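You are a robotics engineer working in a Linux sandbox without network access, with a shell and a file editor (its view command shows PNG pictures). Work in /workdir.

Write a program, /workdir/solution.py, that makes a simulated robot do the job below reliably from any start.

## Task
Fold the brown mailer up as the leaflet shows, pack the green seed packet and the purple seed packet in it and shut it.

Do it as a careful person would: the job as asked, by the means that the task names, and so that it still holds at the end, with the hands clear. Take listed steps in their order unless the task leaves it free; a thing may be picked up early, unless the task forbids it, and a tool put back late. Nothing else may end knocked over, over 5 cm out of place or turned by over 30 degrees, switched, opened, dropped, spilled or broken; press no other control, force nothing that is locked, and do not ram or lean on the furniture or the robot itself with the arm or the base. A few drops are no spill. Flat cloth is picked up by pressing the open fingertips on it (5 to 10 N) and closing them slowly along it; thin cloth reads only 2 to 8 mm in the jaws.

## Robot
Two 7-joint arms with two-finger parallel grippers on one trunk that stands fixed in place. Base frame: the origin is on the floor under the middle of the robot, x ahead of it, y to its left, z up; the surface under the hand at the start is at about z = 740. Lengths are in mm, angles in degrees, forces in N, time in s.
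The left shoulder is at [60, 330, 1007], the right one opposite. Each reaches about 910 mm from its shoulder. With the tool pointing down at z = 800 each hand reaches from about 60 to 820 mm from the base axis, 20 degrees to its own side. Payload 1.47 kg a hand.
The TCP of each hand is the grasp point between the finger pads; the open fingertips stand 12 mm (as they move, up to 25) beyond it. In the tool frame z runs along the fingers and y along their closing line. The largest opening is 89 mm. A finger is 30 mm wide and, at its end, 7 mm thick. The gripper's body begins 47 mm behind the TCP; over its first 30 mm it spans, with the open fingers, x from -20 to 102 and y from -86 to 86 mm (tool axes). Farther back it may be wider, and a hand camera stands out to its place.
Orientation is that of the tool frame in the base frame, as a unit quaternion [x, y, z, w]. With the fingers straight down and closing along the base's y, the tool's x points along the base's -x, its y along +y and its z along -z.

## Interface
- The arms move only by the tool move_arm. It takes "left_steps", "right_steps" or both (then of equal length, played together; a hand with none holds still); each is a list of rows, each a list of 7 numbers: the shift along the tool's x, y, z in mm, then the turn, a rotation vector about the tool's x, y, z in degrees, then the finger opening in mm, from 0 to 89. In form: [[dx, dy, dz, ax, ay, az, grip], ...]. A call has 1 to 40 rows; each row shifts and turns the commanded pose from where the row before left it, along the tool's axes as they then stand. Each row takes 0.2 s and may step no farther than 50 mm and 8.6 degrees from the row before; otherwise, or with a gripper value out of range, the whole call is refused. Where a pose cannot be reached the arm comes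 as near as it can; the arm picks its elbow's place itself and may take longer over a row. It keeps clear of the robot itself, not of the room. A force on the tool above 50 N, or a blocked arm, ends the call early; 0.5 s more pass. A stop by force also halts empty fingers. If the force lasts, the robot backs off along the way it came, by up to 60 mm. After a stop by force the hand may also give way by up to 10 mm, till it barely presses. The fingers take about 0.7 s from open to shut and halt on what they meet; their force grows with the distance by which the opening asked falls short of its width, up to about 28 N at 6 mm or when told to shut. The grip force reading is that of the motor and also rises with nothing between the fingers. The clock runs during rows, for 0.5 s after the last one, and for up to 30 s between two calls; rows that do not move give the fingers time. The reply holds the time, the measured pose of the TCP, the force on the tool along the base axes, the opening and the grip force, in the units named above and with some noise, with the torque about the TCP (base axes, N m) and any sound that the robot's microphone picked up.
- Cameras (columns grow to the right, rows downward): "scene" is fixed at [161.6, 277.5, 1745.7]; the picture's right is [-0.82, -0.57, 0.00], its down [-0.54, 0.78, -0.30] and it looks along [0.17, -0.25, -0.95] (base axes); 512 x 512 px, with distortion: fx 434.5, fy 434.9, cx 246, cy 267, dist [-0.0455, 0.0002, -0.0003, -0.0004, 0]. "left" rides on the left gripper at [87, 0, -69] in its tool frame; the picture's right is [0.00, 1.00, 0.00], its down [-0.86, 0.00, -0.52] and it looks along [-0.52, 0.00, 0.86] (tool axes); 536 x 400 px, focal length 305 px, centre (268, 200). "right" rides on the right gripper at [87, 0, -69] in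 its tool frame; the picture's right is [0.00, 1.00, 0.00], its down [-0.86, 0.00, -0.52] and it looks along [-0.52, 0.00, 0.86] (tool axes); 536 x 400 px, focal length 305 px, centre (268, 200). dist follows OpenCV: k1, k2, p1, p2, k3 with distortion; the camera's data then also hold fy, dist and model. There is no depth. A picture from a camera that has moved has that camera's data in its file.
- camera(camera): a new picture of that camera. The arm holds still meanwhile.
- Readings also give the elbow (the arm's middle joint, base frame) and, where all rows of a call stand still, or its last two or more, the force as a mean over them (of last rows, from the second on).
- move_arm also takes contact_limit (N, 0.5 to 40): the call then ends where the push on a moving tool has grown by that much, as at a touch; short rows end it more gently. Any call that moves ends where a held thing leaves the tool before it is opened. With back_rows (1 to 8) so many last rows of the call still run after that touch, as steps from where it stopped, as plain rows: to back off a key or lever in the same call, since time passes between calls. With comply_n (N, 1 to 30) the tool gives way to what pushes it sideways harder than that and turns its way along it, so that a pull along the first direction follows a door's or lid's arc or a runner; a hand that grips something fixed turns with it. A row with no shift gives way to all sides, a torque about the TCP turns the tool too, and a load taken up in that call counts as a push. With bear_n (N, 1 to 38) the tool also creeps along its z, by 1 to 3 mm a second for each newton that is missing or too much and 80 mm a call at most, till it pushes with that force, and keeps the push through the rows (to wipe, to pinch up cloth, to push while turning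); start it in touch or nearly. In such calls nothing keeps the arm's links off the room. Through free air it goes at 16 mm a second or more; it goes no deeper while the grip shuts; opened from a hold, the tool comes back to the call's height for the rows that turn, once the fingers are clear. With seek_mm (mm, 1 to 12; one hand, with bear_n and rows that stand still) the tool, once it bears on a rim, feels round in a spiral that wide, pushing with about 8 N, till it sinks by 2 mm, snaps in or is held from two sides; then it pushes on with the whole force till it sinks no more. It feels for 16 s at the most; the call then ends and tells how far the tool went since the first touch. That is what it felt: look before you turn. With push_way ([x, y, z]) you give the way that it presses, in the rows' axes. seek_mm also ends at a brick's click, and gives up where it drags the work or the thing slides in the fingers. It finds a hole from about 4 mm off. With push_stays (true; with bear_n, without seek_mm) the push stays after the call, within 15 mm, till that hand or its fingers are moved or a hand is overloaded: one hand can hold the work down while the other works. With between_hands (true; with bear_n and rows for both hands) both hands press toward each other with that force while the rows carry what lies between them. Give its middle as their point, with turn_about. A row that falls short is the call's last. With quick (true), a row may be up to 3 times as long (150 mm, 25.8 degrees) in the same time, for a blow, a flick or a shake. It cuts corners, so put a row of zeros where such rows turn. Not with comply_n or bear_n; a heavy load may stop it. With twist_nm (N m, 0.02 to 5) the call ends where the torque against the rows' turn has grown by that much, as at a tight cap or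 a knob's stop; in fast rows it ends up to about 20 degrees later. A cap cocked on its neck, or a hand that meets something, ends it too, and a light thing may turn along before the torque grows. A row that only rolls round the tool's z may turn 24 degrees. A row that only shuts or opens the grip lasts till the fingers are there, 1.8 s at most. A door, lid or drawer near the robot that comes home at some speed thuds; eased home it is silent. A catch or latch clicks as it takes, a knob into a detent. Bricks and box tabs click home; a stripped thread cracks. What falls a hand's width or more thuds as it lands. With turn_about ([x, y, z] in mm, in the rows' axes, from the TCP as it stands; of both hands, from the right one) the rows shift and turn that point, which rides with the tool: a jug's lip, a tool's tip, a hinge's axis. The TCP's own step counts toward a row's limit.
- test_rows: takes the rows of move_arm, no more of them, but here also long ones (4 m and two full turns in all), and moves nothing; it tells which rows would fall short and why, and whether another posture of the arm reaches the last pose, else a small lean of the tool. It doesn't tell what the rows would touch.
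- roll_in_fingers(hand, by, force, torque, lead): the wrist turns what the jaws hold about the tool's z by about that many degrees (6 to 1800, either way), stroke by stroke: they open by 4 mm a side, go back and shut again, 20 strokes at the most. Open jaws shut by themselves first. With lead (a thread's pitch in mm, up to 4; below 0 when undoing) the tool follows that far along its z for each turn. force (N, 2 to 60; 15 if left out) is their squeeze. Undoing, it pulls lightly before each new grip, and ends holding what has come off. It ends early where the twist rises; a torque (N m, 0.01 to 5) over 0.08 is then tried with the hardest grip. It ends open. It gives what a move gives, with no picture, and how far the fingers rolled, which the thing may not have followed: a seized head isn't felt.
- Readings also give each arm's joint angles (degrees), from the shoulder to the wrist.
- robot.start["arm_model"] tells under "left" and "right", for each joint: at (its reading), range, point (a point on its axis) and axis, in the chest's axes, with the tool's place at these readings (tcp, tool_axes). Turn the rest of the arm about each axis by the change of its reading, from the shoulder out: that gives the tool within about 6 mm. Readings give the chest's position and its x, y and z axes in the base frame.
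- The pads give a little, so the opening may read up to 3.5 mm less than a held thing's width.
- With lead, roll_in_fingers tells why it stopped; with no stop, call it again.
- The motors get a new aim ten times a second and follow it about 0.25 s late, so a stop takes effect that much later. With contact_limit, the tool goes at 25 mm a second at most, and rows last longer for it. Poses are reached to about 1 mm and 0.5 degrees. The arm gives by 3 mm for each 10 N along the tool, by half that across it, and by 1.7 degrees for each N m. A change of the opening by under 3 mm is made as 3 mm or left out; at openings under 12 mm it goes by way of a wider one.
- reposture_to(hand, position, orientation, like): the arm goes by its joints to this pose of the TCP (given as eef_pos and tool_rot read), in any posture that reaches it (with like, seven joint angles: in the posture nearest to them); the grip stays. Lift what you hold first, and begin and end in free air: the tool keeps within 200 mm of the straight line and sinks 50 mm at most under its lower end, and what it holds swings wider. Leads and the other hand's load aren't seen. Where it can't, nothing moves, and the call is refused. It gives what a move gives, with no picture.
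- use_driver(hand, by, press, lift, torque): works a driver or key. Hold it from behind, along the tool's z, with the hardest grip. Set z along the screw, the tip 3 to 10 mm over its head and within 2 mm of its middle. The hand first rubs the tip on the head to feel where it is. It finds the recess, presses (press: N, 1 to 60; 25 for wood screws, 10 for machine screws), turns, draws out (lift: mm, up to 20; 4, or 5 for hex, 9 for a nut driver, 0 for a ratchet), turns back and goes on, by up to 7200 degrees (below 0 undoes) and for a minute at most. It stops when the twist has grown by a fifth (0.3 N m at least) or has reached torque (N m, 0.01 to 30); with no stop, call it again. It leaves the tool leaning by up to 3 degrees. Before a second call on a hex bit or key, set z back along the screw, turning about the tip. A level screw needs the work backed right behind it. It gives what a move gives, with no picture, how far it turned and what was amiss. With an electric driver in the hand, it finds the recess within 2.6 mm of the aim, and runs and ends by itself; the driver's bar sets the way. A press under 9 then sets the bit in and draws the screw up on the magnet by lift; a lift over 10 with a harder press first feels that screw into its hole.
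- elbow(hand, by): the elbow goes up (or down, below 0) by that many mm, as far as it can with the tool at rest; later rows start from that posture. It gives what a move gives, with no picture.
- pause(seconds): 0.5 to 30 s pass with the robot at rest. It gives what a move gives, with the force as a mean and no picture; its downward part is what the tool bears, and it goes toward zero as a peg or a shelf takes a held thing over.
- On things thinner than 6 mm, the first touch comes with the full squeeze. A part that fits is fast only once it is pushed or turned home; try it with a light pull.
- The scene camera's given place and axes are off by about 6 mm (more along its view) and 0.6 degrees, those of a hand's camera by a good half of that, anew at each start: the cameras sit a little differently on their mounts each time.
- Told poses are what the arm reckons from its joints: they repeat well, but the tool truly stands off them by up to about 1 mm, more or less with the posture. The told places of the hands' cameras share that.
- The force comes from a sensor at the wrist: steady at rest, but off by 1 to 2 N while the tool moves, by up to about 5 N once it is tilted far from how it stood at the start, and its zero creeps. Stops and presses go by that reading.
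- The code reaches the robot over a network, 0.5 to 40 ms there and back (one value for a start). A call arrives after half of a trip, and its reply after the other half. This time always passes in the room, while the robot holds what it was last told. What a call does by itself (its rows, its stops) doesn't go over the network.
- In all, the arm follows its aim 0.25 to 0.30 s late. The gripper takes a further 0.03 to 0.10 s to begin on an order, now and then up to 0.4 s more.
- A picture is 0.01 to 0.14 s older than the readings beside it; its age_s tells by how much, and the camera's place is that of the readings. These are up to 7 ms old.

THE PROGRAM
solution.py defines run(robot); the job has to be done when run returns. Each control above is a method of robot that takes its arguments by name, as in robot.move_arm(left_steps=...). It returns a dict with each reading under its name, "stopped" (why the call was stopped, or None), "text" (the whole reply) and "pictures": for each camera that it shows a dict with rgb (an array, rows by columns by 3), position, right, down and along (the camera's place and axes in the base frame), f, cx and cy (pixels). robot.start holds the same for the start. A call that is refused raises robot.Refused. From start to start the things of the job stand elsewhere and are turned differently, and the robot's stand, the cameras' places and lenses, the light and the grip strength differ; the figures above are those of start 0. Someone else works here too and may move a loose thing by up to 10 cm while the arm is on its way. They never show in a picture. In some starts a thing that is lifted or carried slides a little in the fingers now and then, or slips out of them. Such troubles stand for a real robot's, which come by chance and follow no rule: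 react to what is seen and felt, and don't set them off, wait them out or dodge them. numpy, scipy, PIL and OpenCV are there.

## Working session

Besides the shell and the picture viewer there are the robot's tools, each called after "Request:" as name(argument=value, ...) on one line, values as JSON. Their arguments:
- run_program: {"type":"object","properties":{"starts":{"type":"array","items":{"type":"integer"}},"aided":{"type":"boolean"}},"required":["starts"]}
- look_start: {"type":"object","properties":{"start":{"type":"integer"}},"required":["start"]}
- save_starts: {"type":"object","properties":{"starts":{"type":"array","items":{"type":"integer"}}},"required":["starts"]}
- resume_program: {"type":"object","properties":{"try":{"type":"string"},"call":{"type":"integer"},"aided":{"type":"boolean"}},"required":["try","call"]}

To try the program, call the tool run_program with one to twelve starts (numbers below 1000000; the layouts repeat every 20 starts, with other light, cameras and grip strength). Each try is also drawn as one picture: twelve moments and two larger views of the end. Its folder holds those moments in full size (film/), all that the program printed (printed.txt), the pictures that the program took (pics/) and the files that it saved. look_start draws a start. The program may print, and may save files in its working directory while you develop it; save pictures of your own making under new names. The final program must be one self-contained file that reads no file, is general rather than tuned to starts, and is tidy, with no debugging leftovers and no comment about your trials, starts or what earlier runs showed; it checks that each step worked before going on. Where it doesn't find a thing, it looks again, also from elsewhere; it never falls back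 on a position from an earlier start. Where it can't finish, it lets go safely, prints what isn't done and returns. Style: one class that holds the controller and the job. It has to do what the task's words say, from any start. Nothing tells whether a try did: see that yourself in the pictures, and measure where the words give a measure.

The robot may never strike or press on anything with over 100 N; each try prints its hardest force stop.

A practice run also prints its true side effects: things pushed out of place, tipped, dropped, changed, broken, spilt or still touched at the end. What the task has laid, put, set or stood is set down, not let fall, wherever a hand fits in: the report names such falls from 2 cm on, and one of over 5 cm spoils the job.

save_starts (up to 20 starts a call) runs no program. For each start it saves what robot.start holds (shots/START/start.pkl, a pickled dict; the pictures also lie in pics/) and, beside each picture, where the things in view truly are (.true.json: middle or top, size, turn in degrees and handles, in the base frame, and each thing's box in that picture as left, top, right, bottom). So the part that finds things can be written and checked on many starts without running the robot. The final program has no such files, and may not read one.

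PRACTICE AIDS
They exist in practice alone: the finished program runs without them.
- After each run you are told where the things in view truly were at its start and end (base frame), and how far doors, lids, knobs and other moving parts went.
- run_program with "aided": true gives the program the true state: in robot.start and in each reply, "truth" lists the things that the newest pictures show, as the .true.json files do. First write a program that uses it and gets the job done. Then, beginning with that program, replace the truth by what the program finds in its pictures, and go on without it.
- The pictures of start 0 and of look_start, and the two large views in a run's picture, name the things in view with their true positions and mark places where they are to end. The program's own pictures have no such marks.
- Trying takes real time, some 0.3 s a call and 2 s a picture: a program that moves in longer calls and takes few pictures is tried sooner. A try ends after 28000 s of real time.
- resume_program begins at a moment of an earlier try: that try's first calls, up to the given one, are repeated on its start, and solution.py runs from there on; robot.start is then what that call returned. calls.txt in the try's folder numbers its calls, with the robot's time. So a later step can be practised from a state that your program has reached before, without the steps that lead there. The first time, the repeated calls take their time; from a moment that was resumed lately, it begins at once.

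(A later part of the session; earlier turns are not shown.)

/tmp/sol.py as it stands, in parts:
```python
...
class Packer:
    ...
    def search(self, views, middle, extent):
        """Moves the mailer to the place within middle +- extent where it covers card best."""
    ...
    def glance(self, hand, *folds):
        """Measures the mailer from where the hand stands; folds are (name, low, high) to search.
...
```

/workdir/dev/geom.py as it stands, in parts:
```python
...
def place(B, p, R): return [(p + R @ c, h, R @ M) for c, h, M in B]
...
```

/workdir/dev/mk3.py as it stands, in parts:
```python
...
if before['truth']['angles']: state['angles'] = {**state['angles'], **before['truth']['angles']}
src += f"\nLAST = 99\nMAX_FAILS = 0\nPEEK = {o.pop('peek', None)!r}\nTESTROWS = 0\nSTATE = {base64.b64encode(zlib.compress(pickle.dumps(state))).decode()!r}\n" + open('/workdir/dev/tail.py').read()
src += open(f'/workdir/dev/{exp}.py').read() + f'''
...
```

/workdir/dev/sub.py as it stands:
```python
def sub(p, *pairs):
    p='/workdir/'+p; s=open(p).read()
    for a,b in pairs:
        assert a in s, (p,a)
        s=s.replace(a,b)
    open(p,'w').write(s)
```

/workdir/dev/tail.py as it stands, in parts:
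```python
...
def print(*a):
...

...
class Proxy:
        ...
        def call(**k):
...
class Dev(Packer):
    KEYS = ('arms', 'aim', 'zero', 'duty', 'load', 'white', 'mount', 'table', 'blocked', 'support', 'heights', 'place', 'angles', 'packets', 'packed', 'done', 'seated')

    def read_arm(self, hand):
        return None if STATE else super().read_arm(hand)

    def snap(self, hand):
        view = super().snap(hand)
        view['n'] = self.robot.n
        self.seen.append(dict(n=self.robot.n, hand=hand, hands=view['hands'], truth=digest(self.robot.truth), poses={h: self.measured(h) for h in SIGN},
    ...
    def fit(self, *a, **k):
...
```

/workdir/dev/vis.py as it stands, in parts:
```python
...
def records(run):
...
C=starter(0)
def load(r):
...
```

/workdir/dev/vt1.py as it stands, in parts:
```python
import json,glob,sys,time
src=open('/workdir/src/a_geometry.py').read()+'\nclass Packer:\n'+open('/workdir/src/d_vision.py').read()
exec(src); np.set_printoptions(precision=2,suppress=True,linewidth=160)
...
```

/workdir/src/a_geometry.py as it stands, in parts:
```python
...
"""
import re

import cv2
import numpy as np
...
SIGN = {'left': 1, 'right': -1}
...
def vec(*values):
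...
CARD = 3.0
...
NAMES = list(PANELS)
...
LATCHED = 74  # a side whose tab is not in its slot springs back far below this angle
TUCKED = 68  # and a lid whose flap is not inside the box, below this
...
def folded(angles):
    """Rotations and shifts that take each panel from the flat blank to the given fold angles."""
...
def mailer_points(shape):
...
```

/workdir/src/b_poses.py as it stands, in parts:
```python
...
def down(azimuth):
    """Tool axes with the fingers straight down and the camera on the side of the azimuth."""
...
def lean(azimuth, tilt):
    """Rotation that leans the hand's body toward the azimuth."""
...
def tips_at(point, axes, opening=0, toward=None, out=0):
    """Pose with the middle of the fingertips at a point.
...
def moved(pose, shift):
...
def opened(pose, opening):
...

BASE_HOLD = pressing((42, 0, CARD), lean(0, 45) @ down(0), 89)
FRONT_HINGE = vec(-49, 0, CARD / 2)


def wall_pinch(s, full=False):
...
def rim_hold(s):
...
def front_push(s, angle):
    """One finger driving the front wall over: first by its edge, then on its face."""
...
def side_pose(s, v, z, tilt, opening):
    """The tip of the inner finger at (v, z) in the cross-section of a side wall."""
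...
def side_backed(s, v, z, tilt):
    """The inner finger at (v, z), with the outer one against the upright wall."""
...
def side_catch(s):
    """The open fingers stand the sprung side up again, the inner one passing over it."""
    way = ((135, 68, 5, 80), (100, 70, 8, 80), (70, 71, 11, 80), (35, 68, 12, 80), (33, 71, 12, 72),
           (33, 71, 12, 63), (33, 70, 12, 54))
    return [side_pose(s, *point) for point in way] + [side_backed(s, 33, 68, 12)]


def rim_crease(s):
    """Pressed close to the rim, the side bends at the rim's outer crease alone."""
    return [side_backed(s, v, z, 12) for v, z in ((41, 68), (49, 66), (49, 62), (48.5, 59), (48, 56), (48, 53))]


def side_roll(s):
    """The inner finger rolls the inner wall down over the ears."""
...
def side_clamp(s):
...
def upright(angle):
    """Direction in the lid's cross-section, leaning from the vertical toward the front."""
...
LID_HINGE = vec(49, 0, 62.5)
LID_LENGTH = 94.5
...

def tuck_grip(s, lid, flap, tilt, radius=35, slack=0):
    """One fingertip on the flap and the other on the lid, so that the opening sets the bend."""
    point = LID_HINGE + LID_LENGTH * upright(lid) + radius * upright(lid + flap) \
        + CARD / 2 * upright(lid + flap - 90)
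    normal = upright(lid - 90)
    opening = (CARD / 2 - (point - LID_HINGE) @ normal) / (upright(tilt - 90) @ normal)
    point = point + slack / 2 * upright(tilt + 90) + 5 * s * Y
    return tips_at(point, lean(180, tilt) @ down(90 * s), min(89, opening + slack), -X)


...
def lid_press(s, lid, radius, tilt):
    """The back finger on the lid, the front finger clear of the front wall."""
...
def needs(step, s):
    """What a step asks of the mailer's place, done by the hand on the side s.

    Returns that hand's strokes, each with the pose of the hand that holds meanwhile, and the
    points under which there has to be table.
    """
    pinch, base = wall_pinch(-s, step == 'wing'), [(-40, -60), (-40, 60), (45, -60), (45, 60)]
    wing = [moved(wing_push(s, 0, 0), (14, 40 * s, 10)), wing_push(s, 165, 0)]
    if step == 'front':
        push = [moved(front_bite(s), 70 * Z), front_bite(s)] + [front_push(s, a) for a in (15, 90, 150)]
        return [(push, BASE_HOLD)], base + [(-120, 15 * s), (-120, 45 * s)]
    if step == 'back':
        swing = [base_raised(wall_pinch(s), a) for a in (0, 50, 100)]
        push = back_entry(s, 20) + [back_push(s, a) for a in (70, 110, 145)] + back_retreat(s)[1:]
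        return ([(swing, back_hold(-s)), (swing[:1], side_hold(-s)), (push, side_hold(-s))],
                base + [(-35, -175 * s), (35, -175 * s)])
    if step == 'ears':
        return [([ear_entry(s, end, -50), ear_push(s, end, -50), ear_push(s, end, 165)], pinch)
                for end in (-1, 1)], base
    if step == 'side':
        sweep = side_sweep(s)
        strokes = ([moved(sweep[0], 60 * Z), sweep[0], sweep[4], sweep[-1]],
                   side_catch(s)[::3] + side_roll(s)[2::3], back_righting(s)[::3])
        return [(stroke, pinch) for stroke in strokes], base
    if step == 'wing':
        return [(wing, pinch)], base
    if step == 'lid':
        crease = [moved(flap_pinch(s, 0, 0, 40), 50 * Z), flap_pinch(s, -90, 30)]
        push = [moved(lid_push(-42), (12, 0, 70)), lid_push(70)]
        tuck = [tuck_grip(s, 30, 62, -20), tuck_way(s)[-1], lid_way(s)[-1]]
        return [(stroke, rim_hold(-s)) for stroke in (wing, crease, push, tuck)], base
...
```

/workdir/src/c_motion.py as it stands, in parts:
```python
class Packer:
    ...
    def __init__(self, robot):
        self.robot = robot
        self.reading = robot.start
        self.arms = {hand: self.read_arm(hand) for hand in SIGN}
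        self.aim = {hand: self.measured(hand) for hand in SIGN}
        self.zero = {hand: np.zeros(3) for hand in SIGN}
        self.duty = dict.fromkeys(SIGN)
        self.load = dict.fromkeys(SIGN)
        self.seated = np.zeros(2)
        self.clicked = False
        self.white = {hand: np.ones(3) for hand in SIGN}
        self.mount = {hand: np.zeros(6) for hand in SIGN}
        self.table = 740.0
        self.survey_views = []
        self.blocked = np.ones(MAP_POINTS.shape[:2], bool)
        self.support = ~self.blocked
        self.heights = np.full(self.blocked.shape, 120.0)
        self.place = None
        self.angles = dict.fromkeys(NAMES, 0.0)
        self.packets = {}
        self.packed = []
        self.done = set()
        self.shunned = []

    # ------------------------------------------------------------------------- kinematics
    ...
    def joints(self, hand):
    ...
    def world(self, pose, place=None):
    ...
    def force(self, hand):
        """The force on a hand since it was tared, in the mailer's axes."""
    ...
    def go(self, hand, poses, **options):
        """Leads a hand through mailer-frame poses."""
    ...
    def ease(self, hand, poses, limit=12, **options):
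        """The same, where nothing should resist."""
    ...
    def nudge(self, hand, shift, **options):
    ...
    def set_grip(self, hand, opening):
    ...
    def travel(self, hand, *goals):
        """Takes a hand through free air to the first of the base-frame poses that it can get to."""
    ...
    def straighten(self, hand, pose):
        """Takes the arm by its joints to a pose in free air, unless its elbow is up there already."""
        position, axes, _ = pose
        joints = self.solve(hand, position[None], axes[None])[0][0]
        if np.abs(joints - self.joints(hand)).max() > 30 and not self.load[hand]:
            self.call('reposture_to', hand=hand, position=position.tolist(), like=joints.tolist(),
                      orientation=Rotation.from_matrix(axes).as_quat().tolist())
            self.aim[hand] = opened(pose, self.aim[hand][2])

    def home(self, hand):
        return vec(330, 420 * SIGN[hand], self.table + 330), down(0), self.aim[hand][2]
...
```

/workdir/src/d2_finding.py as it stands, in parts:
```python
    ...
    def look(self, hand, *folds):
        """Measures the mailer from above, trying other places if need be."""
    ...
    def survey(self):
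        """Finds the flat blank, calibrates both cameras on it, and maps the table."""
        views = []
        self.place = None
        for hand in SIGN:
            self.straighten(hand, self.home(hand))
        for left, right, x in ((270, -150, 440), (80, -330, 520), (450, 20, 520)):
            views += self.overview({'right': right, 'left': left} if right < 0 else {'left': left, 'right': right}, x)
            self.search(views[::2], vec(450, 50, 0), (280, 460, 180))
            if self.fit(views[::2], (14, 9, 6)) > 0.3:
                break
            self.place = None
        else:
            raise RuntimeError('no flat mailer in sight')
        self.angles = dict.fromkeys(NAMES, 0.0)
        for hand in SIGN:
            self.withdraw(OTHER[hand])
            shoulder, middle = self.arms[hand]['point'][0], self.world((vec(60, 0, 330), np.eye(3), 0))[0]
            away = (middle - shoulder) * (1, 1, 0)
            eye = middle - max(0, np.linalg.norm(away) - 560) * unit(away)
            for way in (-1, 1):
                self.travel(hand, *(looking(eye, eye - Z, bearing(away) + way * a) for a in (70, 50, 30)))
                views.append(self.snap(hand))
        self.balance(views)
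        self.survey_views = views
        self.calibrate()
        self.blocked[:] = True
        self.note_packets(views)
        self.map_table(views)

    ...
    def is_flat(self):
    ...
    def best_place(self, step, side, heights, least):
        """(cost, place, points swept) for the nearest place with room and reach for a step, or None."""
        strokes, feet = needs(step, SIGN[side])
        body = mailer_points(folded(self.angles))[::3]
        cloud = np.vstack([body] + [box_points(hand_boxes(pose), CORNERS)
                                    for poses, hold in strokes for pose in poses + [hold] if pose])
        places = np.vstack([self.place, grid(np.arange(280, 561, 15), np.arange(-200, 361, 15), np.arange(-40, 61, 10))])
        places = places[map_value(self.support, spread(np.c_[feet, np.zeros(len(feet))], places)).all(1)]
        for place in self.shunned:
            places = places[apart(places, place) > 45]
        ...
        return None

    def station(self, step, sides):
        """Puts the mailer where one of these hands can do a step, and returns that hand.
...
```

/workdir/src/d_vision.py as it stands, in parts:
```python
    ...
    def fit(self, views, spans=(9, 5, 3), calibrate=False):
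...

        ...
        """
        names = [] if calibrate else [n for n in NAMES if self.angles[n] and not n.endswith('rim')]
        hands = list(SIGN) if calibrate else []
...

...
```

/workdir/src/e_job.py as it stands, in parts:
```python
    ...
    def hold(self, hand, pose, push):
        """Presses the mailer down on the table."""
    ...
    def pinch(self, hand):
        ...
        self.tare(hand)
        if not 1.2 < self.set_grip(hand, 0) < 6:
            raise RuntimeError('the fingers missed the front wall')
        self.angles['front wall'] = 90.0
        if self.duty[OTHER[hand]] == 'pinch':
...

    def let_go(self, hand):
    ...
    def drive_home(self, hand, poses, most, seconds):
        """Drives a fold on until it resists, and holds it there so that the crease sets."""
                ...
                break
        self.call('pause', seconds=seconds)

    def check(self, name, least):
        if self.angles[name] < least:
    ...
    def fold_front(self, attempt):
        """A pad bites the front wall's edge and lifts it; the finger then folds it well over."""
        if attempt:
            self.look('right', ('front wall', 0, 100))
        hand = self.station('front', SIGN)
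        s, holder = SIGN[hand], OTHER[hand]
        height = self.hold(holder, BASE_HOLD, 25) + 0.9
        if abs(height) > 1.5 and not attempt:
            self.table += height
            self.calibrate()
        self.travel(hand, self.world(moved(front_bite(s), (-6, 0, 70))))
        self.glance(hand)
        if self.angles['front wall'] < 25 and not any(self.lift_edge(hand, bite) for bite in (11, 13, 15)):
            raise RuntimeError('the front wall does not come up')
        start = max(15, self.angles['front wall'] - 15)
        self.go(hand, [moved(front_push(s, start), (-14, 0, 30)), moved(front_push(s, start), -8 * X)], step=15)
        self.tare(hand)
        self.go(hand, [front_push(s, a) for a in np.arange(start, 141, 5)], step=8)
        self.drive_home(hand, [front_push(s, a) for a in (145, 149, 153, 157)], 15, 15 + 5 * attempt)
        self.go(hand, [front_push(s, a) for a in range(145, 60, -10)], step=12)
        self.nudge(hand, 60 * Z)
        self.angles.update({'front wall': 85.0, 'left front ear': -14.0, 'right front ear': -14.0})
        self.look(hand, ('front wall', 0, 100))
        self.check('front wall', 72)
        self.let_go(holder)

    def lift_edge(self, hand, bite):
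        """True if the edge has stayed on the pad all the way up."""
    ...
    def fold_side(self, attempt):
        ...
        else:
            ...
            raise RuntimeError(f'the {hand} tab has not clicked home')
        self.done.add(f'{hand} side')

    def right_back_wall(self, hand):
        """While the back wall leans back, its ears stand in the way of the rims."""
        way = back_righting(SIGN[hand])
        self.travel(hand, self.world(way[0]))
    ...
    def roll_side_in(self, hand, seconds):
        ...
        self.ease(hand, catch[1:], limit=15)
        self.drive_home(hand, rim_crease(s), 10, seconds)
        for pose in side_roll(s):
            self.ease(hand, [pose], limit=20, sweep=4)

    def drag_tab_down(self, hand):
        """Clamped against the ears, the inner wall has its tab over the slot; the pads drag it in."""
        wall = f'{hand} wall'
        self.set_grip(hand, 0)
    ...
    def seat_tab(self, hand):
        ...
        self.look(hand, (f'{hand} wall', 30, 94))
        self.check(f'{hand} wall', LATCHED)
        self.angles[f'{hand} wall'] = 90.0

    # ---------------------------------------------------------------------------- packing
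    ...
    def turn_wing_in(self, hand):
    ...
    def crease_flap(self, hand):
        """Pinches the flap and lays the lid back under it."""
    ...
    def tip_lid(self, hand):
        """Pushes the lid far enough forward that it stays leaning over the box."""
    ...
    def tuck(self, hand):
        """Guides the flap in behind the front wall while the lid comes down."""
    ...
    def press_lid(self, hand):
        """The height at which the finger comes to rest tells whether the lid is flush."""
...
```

View /tmp/m.png

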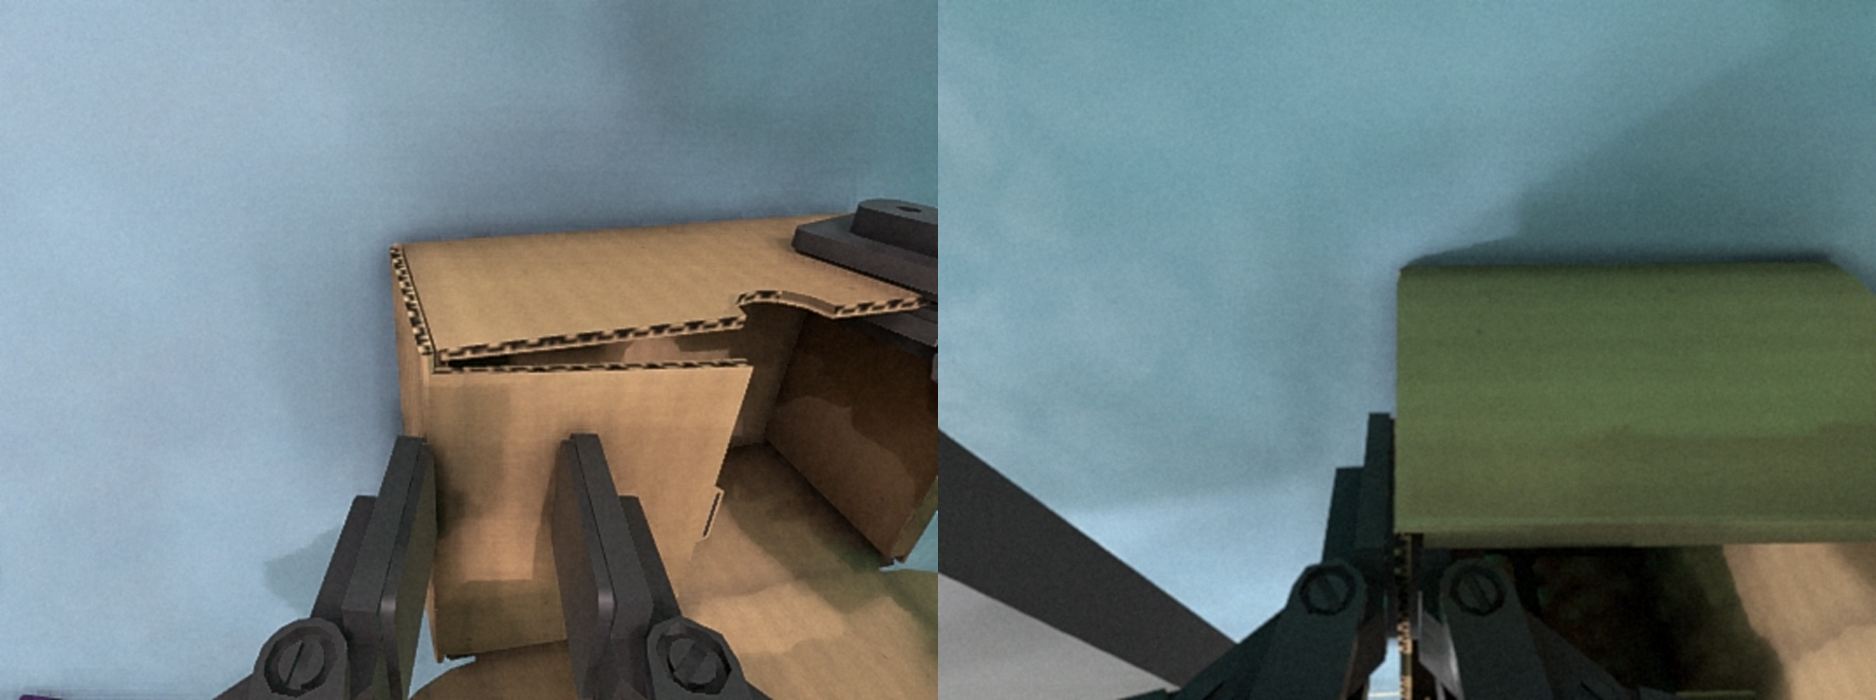

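```bash
cd /workdir; cp -r src /tmp/src_059; grep -h "set_grip<drag_tab" -A1 runs/059_start10[35]/log.txt runs/059_start115/log.txt | cut -c1-170 | head -20; cat > /tmp/e.py <<'E'
exec(open('/workdir/dev/sub.py').read())
sub('src/b_poses.py',
("lean(0, 45) @ down(0), 89)", "lean(0, 41) @ down(0), 89)"),
("""    way = ((135, 68, 5, 80), (100, 70, 8, 80), (70, 71, 11, 80), (35, 68, 12, 80), (33, 71, 12, 72),
           (33, 71, 12, 63), (33, 70, 12, 54))
    return [side_pose(s, *point) for point in way] + [side_backed(s, 33, 68, 12)]
""", """    way = ((135, 68, 5, 80), (100, 70, 10, 80), (70, 71, 18, 72), (48, 70, 24, 60), (35, 70, 24, 52))
    return [side_pose(s, *point) for point in way] + [side_backed(s, 33, 68, 22)]
"""),
("""    return [side_backed(s, v, z, 12) for v, z in ((41, 68), (49, 66), (49, 62), (48.5, 59), (48, 56), (48, 53))]
""", """    way = ((41, 68, 22), (49, 66, 22), (49, 62, 17), (48.5, 59, 14), (48, 56, 12), (48, 53, 12))
    return [side_backed(s, *point) for point in way]
"""),
("side_catch(s)[::3] + side_roll", "side_catch(s)[::2] + side_roll"),
("""def tuck_grip(""", """def lid_lift(lid, flap):
    \"\"\"Shut fingers in front of the flap's end.\"\"\"
    return tips_at(LID_HINGE + LID_LENGTH * upright(lid) + 53 * upright(lid + flap) - vec(15, 0, 20), down(0))


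def tuck_grip("""),
("[front_push(s, a) for a in (15, 90, 150)]", "[front_push(s, a) for a in (15, 90, 150)]\n        push.append(moved(front_push(s, 65), FRONT_RETREAT))"),
("FRONT_HINGE = vec(-49, 0, CARD / 2)\n", "FRONT_HINGE = vec(-49, 0, CARD / 2)\nFRONT_RETREAT = vec(-35, 0, 45)\n"),
)
sub('src/c_motion.py',
("        self.done = set()\n", "        self.done = set()\n        self.locked = {side + ' rim' for side in SIGN}\n"),
("""        if np.abs(joints - self.joints(hand)).max() > 30 and not self.load[hand]:
            self.call('reposture_to', hand=hand, position=position.tolist(), like=joints.tolist(),
                      orientation=Rotation.from_matrix(axes).as_quat().tolist())
            self.aim[hand] = opened(pose, self.aim[hand][2])
""", """        if np.abs(joints - self.joints(hand)).max() > 30 and not self.load[hand]:
            with suppress(self.robot.Refused):
                self.call('reposture_to', hand=hand, position=position.tolist(), like=joints.tolist(),
                          orientation=Rotation.from_matrix(axes).as_quat().tolist())
                self.aim[hand] = opened(pose, self.aim[hand][2])
"""))
sub('src/a_geometry.py', ("import re\n", "import re\nfrom contextlib import suppress\n"))
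sub('src/d_vision.py', ("if self.angles[n] and not n.endswith('rim')]", "if self.angles[n] and n not in self.locked]"))
sub('src/d2_finding.py',
("""            if self.fit(views[::2], (14, 9, 6)) > 0.3:
                break
            self.place = None
""", """            if self.fit(views[::2], (14, 12, 9, 6, 4), calibrate=True) > 0.6:
                break
            self.place, self.mount = None, {hand: np.zeros(6) for hand in SIGN}
"""),
("""        body = mailer_points(folded(self.angles))[::3]
""", """        body = np.maximum(mailer_points(folded(self.angles))[::3], (-np.inf, -np.inf, 0))
"""))
sub('src/e_job.py',
("        self.call('pause', seconds=seconds)\n\n    def check", "        self.call('pause', seconds=min(seconds, 30))\n\n    def check"),
("""        if attempt:
            self.look('right', ('front wall', 0, 100))
        hand = self.station('front', SIGN)""", """        ears = [side + ' front ear' for side in SIGN]
        if attempt:
            self.look('right', ('front wall', 0, 100))
            if self.angles['front wall'] < 50:
                self.angles.update(dict.fromkeys(ears, 0.0))
        hand = self.station('front', SIGN)"""),
("""        if self.angles['front wall'] < 25 and not any(self.lift_edge(hand, bite) for bite in (11, 13, 15)):
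            raise RuntimeError('the front wall does not come up')
        start = max(15, self.angles['front wall'] - 15)
""", """        start = 15 if self.is_flat() else self.angles['front wall'] - 15
        if self.is_flat() and not any(self.lift_edge(hand, bite) for bite in (11, 13, 15)):
            raise RuntimeError('the front wall does not come up')
"""),
("""        self.go(hand, [front_push(s, a) for a in range(145, 60, -10)], step=12)
        self.nudge(hand, 60 * Z)
        self.angles.update({'front wall': 85.0, 'left front ear': -14.0, 'right front ear': -14.0})
""", """        self.angles.update(dict.fromkeys(ears, -14.0), **{'front wall': 85.0})
        self.go(hand, [front_push(s, a) for a in range(145, 60, -10)], step=12)
        self.nudge(hand, FRONT_RETREAT)
"""),
("""        self.done.add(f'{hand} side')
""", """        self.done.add(f'{hand} side')
        held = ['front wall', 'back wall'] + [name for name in NAMES if hand in name and 'wing' not in name]
        self.angles.update(dict.fromkeys(held, 90.0))
        self.locked.update(held)
"""),
("""        self.drive_home(hand, rim_crease(s), 10, seconds)
        for pose in side_roll(s):
            self.ease(hand, [pose], limit=20, sweep=4)
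""", """        self.drive_home(hand, rim_crease(s), 10, seconds)
        for pose in side_roll(s):
            if np.linalg.norm(self.force(hand)) > 12 or self.reading[hand + '_width'] > self.aim[hand][2] + 10:
                self.set_grip(hand, min(89, self.reading[hand + '_width'] + 15))
                raise RuntimeError(f'the {hand} side jams')
            self.ease(hand, [pose], limit=20, sweep=4)
"""),
("""        self.set_grip(hand, 0)
        self.go(hand, side_clamp(SIGN[hand]), sweep=2, rest=1)
""", """        if self.set_grip(hand, 0) > 20:
            raise RuntimeError(f'the {hand} inner wall does not lie against the ears')
        self.go(hand, side_clamp(SIGN[hand]), sweep=2, rest=1)
"""),
("""        self.check(f'{hand} wall', LATCHED)
        self.angles[f'{hand} wall'] = 90.0
""", """        self.check(f'{hand} wall', LATCHED)
"""),
("""        if attempt:
            self.look(hand, ('lid', -50, 94))
        if attempt and self.angles['lid'] < TUCKED:
            self.look(hand, ('flap', 0, 110), (f'{hand} wing', 0, 120))
        if self.angles[f'{hand} wing'] < 45:
            self.station('lid', [hand])
        self.hold(holder, rim_hold(-s), 22)
        self.let_go(hand)
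        self.look(hand)
        if self.angles['lid'] < TUCKED:
            self.turn_wing_in(hand)
            if self.angles['flap'] < 45:
                self.crease_flap(hand)
            if self.angles['lid'] < 20:
                self.tip_lid(hand)
            self.tuck(hand)
        else:
            self.travel(hand, self.world(moved(lid_press(s, 70, 80, 0), 25 * Z)))
        self.press_lid(hand)
        self.let_go(holder)
        self.look(hand, ('lid', 10, 94))
        self.check('lid', TUCKED)
        self.angles['lid'] = 90.0
""", """        tucked = attempt and self.is_tucked(hand)
        if self.angles['lid'] < 10:
            self.station('lid', [hand])
        self.hold(holder, rim_hold(-s), 22)
        self.let_go(hand)
        self.look(hand)
        if tucked:
            self.travel(hand, self.world(moved(lid_press(s, 70, 80, 0), 25 * Z)))
        else:
            if self.angles['lid'] > 10:
                self.raise_lid(hand)
            self.turn_wing_in(hand)
            if self.angles['flap'] < 55:
                self.crease_flap(hand)
            self.tip_lid(hand)
            self.tuck(hand)
        self.press_lid(hand)
        self.let_go(holder)
        if not self.is_tucked(hand):
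            raise RuntimeError('the lid springs open again')

    def is_tucked(self, hand):
        self.look(hand, *[('lid', -50, 94), ('flap', 0, 110)] * 2)
        return self.angles['lid'] > TUCKED and self.angles['flap'] > TUCKED

    def raise_lid(self, hand):
        \"\"\"Pushes a half-shut lid back until it stays upright, so that all can be done again.\"\"\"
        way = [lid_lift(lid, self.angles['flap']) for lid in np.linspace(self.angles['lid'], -50, 10)]
        self.travel(hand, self.world(moved(way[0], (-15, 0, 60))))
        self.ease(hand, [moved(way[0], -15 * X)], limit=8)
        self.go(hand, way, step=15, rest=10)
        self.go(hand, way[-2:2:-1] + [moved(way[3], (-25, 0, 50))], step=15)
        self.angles['lid'] = 0.0
        self.look(hand, *[('lid', -50, 40), ('flap', 0, 100)] * 2, (f'{hand} wing', 45, 120))
"""))
sub('dev/tail.py', ("'done', 'seated')", "'done', 'seated', 'locked')"))
E
python /tmp/e.py; cat dev/vis.py | head -50; cat dev/scanb.py
```

```text
362 592s set_grip<drag_tab_down<fold_side l [369.6  99.  789.5] w2.7 F[-0.4  2.2  7.1] | r [402.1 -20.4 784.2] w10.9 F[-1.7 -5.5  2. ]  
363 594s drag_tab_down<fold_side l [369.8  99.2 789.4] w2.7 F[-0.6  3.7  8.4] | r [402.1 -20.9 783.5] w9.2 F[-0.9 -2.7  2.8]  
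--
372 601s set_grip<drag_tab_down<fold_side l [370.   98.8 789. ] w2.7 F[-0.3  2.4  8.1] | r [402.6 -21.  778.7] w25.2 F[-0.7 -0.3  0.3]  
373 603s drag_tab_down<fold_side l [370.   98.6 789. ] w2.7 F[-0.2  2.1  7.6] | r [402.6 -21.2 844.4] w25.2 F[-0.7 -0.4  0.5]  
--
452 734s set_grip<drag_tab_down<fold_side l [386.2  18.5 783.6] w9.5 F[-0.9  0.8  2. ] | r [ 375.3 -103.7  791.4] w2.7 F[-0.3 -1.8  1.2] stopped in row 1 (left hand): the
453 735s after_stop<set_grip l [385.8  18.8 782.9] w9.5 F[-1.4  0.7  0.1] | r [ 375.3 -103.4  791.2] w3.1 F[-0.2 -2.5  9.3]  
454 737s set_grip<drag_tab_down l [386.2  18.4 783.3] w10.9 F[-3.   3.   1.6] | r [ 375.4 -103.6  791.3] w3.1 F[-0.2 -3.1  9.4]  
455 738s drag_tab_down<fold_side l [385.9  18.9 782. ] w9.5 F[-1.8  1.6  0.5] | r [ 375.5 -103.3  791.1] w3.1 F[-0.2 -2.1  9.9]  
--
464 746s set_grip<drag_tab_down<fold_side l [386.6  19.3 778.4] w25.2 F[-0.4  0.1  0.1] | r [ 375.6 -103.4  791.1] w3.1 F[ 0.  -2.2  9.7]  
465 747s drag_tab_down<fold_side l [386.2  17.5 844.2] w25.2 F[-0.5  0.2  0. ] | r [ 375.6 -103.3  791.1] w3.1 F[-0.3 -2.3 10.3]  
--
313 533s set_grip<drag_tab_down<fold_side l [431.4 296.4 787.4] w10.8 F[-3.7  3.9  9.3] | r [484.9 178.9 789.2] w3.2 F[0.  0.5 7.2]  
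314 534s drag_tab_down<fold_side l [431.2 296.9 787.1] w9.2 F[-3.   1.4 11. ] | r [485.  178.6 789.3] w3.2 F[0.3 0.3 7.2]  
--
320 541s set_grip<drag_tab_down<fold_side l [432.6 295.9 783.9] w24.4 F[0.2 0.1 0.1] | r [485.  178.4 789.3] w2.8 F[-0.2 -0.8  7.9]  
321 542s drag_tab_down<fold_side l [431.8 296.6 849.9] w24.4 F[ 0.2  0.4 -0.2] | r [485.  178.4 789.3] w2.8 F[ 0.  -0.4  8. ]  
--
"""vis.py RUN N [N...] [crop=..]: overlays (green truth, red state before) on saved pictures"""
exec(open('/workdir/dev/dry2.py').read())
def records(run):
    d=glob.glob(f'/workdir/runs/{run}*')[0]; R=pickle.load(open(d+'/seen.pkl','rb'))
    files=sorted(f for f in glob.glob(d+'/pics/*.png') if '/000_' not in f); byn={int(f.split('/')[-1].split('_')[0]):f for f in files}
    files=[byn[k] for k in sorted(byn)]
    for r,f in zip(R,files[-len(R):]): r['file']=f
    return {r['n']:r for r in R}
C=starter(0)
def load(r):
    for k in ('place','angles','mount','white','table','packets','packed','load'): setattr(C,k,pickle.loads(pickle.dumps(r[k])))
    d=json.load(open(r['file'][:-4]+'.json'))
    return C.develop(dict(d,rgb=cv2.imread(r['file'])[...,::-1],hand=r['hand'],hands=r['hands'],axes=np.array([d['right'],d['down'],d['along']])))
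def true_state(r):
    t=r['truth']; return (t['place'] if t['place'] is not None else r['place']), {**r['angles'],**t['angles']}
def draw(v,states,k=3,crop=None):
    im=cv2.resize(np.ascontiguousarray(v['rgb'][...,::-1]),None,fx=k,fy=k,interpolation=cv2.INTER_CUBIC)
    for (place,angles),col in states:
        _,_,px,n,free=C.edges(v,C.shape(place,angles))
        for p,f in zip(px,free): cv2.circle(im,tuple(np.int32((p+.5)*k)),2,col if f else tuple(255 if i==0 else c for i,c in enumerate(col)),-1)
    if crop is not None:
        p=C.project(v,C.world((vec(*crop[:3]),np.eye(3),0),states[0][0][0])[0])*k; h=int(crop[3]*k)
        im=cv2.getRectSubPix(im,(2*h,2*h),tuple(map(float,p)))
    return im
if __name__=='__main__':
    o=dict(a.split('=') for a in sys.argv[2:] if '=' in a); R=records(sys.argv[1]); ims=[]
    for n in [int(a) for a in sys.argv[2:] if '=' not in a]:
        v=load(R[n]); crop=eval(o['crop']) if 'crop' in o else None; k=float(o.get('k',3 if crop else 1.4))
        ims.append(draw(v,[(true_state(R[n]),(0,255,0))],k,crop))
        if 'raw' in o: ims.append(draw(v,[(true_state(R[n]),(0,255,0))][:1] and [((true_state(R[n])[0],true_state(R[n])[1]),(0,255,0))],k,crop) if 0 else cv2.getRectSubPix(cv2.resize(np.ascontiguousarray(v['rgb'][...,::-1]),None,fx=k,fy=k,interpolation=cv2.INTER_CUBIC),ims[-1].shape[1::-1],tuple(map(float,C.project(v,C.world((vec(*crop[:3]),np.eye(3),0),true_state(R[n])[0])[0])*k))))
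    cols=int(o.get('cols',2)); ims+= [ims[0]*0]*(-len(ims)%cols)
    cv2.imwrite('/tmp/m.png',np.vstack([np.hstack(ims[i:i+cols]) for i in range(0,len(ims),cols)]))
"""scanb.py RUN...: replays all glances with folds, prints those off by > 6 degrees"""
import sys; RUNS=[a for a in sys.argv[1:] if '=' not in a]; O=dict(a.split('=') for a in sys.argv[1:] if '=' in a); __name__='x'
exec(open('/workdir/dev/vis.py').read())
import collections
FCAP,FOFF,AREA,PRIOR=eval(O.get('p','2,0.3,20,0.01'))
stat=collections.defaultdict(list)
for run in RUNS:
    for n,r in records(run).items():
        if run[:3]=='052' and n>577: continue
        if not r.get('folds') or not r['truth']['angles']: continue
        v=load(r); C.snap=lambda h: v; C.note_packets=lambda x: None
        t=r['truth']['angles']
        if 'clean' in O: C.angles.update({k:a for k,a in t.items() if abs(C.angles[k]-a)>12 and k not in [f[0] for f in r['folds']]})
        if 'clean' in O and 'flap' in t and abs(C.angles['flap']-t['flap'])>12: C.angles['flap']=64.
        ok=C.glance(r['hand'],*r['folds'])
        for name,lo,hi in r['folds']:
            if name in t and lo-3<=t[name]<=hi+3:
                e=C.angles[name]-t[name]; stat[name.replace('left ','').replace('right ','')].append(e)
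                if 'v' in O and (abs(e)>6 or not ok): print(run,n,name,f"prior {r['angles'][name]:.0f} got {C.angles[name]:.0f} true {t[name]:.0f}",'' if ok else 'FAIL')
print(O.get('p'),' | '.join(f'{k} {(np.abs(e)>6).sum()}/{len(e)} {np.median(np.abs(e)):.1f}' for k,e in stat.items()))
```

```bash
cd /workdir; cat > dev/lockb.py <<'E'
import sys; RUNS=sys.argv[1:]; __name__='x'
exec(open('/workdir/dev/vis.py').read())
for run in RUNS:
    errs={0:[],1:[]}
    for n,r in records(run).items():
        if 'folds' not in r or r['truth']['place'] is None or min(r['angles'][s+' inner wall'] for s in SIGN)<80 or not r['packed']: continue
        t=r['truth']['angles']
        for mode in (0,1):
            v=load(r); C.snap=lambda h: v; C.note_packets=lambda x: None
            C.locked={s+' rim' for s in SIGN}
            folds=r['folds']
            if mode:
                held=[k for k in NAMES[1:] if 'wing' not in k and k not in('lid','flap')]
                C.angles.update(dict.fromkeys(held,90.)); C.locked.update(held)
                if folds==(('lid',10,94),): folds=[('lid', -50, 94), ('flap', 0, 110)] * 2
            ok=C.glance(r['hand'],*folds)
            errs[mode].append(C.place-r['truth']['place'])
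            if mode and (not ok or any(f[0] in('lid','flap') for f in folds)):
                print('  ',n,ok,np.round(errs[0][-1],1),np.round(errs[1][-1],1),*(f"{k}={C.angles[k]:.0f}/{t.get(k,np.nan):.0f}" for k in dict.fromkeys(f[0] for f in folds)))
    print(run,*(f'rms {np.sqrt((np.array(e)**2).mean(0)).round(1)} max {np.abs(e).max(0).round(1)}' for e in errs.values()))
E
python dev/lockb.py 059_start105 059_start103 059_start115 056_start106 056_start120
cat > /tmp/sv.py <<'E'
__name__='x'
exec(open('/workdir/dev/vis.py').read())
for run in ['059_start110','059_start115','059_start101','059_start108','056_start106','056_start112']:
  R=records(run); ns=sorted(R)
  for k in (0,4,8)[:3 if '110' in run else 1]:
    rs=[R[n] for n in ns[k:k+4]]; views=[load(r) for r in rs]; C.mount={h:np.zeros(6) for h in SIGN}
    C.search(views[::2], vec(450, 50, 0), (280, 460, 180)); p=C.place.copy()
    q=C.fit(views[::2],(14,12,9,6,4),calibrate=True); print(run,p,C.place.round(1),round(q,2),[r['truth']['place'] for r in rs][0],C.mount['left'].round(1),C.mount['right'].round(1))
    C.place=p+(30,20,25); C.mount={h:np.zeros(6) for h in SIGN};  print('     wrong start',round(C.fit(views[::2],(14,12,9,6,4),calibrate=True),2))
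E
python /tmp/sv.py
```

```text
   486 False [-1.6  1.8 -0.1] [1.5 0.4 0.1]
   538 True [-4.2 -0.1  0.8] [3.5 0.5 1. ] lid=0/-1 left wing=88/nan
   562 True [-8.3 -5.4 -0.3] [-1.  -3.9 -0.2] lid=-2/-1 right wing=91/88
   573 True [-7.8 -3.5 -0.3] [-0.7 -3.6 -0. ] lid=-38/-39 flap=65/66
   581 True [-8.2  2.3 -0.2] [-0.5 -3.5 -0.2] lid=32/30 flap=61/66
   601 True [-8.6  1.6 -0.4] [-1.1 -3.8 -0.5] lid=53/50 flap=32/41
   604 True [-7.4 -2.8 -0.4] [-0.7 -3.9 -0.4] lid=50/50
   607 True [-6.9 -3.7 -0.5] [-0.6 -4.  -0.3] flap=0/41 right wing=84/88
   610 False [ 1.5 -1.1 -0.3] [-6.9 -3.7 -0.5]
   613 False [ 2.  -1.3 -0.4] [ 1.5 -1.1 -0.3]
   630 True [-2.5 -2.4 -0.6] [ 0.8 -3.5 -0.6] lid=30/39 right wing=92/90
   644 True [-8.5  3.7 -0.6] [ 0.2 -3.3 -0.6] lid=43/43
   647 True [-7.1 -4.  -0.7] [ 0.1 -3.9 -0.7] flap=46/53 right wing=120/90
   653 False [ 1.8 -1.1 -0.7] [ 2.7 -2.2 -0.4]
   685 False [ -5.5 133.5 -35.9] [ -5.5 133.5 -35.9] lid=47/-36
   688 False [ -5.5 133.5 -35.9] [ -5.5 133.5 -35.9] lid=47/-36
   691 False [ -5.5 133.5 -35.9] [ -5.5 133.5 -35.9] lid=47/-36
059_start105 rms [ 5.3 44.6 12. ] max [  8.7 133.5  35.9] rms [ 2.6 44.6 12. ] max [  6.9 133.5  35.9]
   679 True [0.1 0.9 0.2] [-0.4  1.1  0.2] lid=-2/-1 right wing=95/nan
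   703 True [-1.3 -1.2  0.8] [-0.8 -1.2  0.7] lid=-2/-1 left wing=96/97
   714 True [-0.4 -0.4 -0.1] [-0.6 -0.7 -0. ] lid=-38/-41 flap=67/67
   722 True [-0.  -0.7 -0.2] [-1.6 -0.5 -0.2] lid=29/27 flap=65/66
   742 True [-0.6 -0.4  0.1] [-1.5 -0.4  0.1] lid=86/92 flap=86/88
059_start103 rms [0.7 1.  0.3] max [1.3 2.5 0.8] rms [0.9 1.1 0.4] max [1.6 2.3 0.7]
   719 True [ 0.1 -2.8  0.6] [ 2.1 -2.2  0.2] lid=0/-1 left wing=94/nan
   743 True [1.5 1.8 0.3] [3.5 1.9 1.2] lid=0/-1 right wing=96/96
   754 True [ 1.3  1.2 -0.4] [ 1.7  1.3 -0.4] lid=-37/-41 flap=65/67
   762 True [ 1.   1.7 -0.1] [-0.5  1.4 -0. ] lid=30/28 flap=69/66
   783 True [ 0.9  2.  -0.5] [ 0.1  2.  -0.6] lid=85/92 flap=90/88
059_start115 rms [1.1 1.7 0.5] max [1.5 2.8 1.1] rms [1.8 2.  0.7] max [4.4 2.5 1.2]
   519 True [ 0.9 -1.1  0.4] [ 1.  -1.1  0.5] lid=-2/-1 right wing=94/nan
   544 True [-0.5 -0.5  0.4] [-0.1 -0.6  0.5] lid=-2/-1 left wing=94/95
   555 True [ 1.1 -0.9  0.9] [ 0.9 -1.1  1.1] lid=-36/-41 flap=63/67
   563 True [ 0.2 -0.7 -0.3] [-1.6 -0.5 -0.3] lid=29/27 flap=65/66
   585 True [-0.1 -0.1  0.1] [-1.  -0.2 -0. ] lid=87/92 flap=90/88
056_start106 rms [0.6 0.7 0.4] max [1.1 1.1 0.9] rms [1.1 0.8 0.5] max [3.1 1.1 1.1]
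   566 True [ 1.7 -1.6  0.6] [ 5.1 -1.2  0.1] lid=0/-1 left wing=90/nan
   590 True [-0.4 -0.7 -0.1] [ 0.4 -1.   0.5] lid=0/-1 right wing=95/95
   601 True [ 0.6 -1.  -0.6] [ 0.5 -0.9 -0.6] lid=-37/-41 flap=65/66
   609 True [ 0.4 -0.7  0.7] [-1.  -0.9  0.8] lid=28/26 flap=68/66
   629 True [ 0.3 -1.7  0.3] [-0.7 -1.8  0.4] lid=86/91 flap=86/88
056_start120 rms [1.  1.3 0.5] max [2.1 2.6 0.8] rms [1.7 1.2 0.5] max [5.1 2.3 0.8]
059_start110 [440.  20. -12.] [437.3  16.  -12.9] 0.99 [436.  16. -13.] [ 1.7  0.  -9.3  0.1  0.4 -0. ] [ -1.7   0.  -10.9   0.1  -0.2   0. ]
     wrong start 0.03
059_start110 [440.  20. -12.] [437.5  13.6 -12.9] 0.99 [436.  16. -13.] [ 1.5 -0.2 -8.8  0.   0.4 -0.1] [-1.5  0.2 -9.3  0.1 -0.3  0. ]
     wrong start 0.03
059_start110 [440.  20. -12.] [439.3  17.3 -13. ] 0.99 [436.  16. -13.] [ 1.9 -0.2 -9.2  0.   0.5 -0. ] [ -1.9   0.2 -11.4   0.   -0.2   0. ]
     wrong start 0.06
059_start115 [470.  55.  60.] [471.5  47.7  61.1] 0.99 [470.  44.  61.] [ -2.4  -2.  -11.4   0.3   0.1  -0.2] [ 2.4  2.  -8.5  0.2 -0.2 -0.1]
     wrong start 0.07
059_start101 [355.  70. -12.] [351.4  58.8 -10.7] 0.98 [348.  59. -11.] [-1.  -1.1 -1.2 -0.1 -0.1 -0.2] [ 1.1  1.1  5.4 -0.   0.1  0.1]
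     wrong start 0.1
059_start108 [430. 220.   6.] [429.4 208.5   6.8] 0.98 [431. 212.   7.] [-2.8 -1.2  3.1 -0.  -0.3 -0.1] [  2.9   1.2 -12.7  -0.1   0.   -0. ]
     wrong start 0.4
056_start106 [360. 120. -21.] [356.1 115.8 -20.3] 0.97 [354. 115. -20.] [-1.3 -1.5 -8.3  0.2 -0.1 -0. ] [ 1.3  1.5 -7.3 -0.1 -0.  -0.2]
     wrong start 0.09
056_start112 [495. 205. -30.] [487.9 196.3 -30.3] 0.99 [486. 199. -30.] [-2.4 -1.4 -5.6  0.1 -0.3 -0.2] [  2.4   1.4 -12.   -0.   -0.2   0. ]
     wrong start 0.05
```

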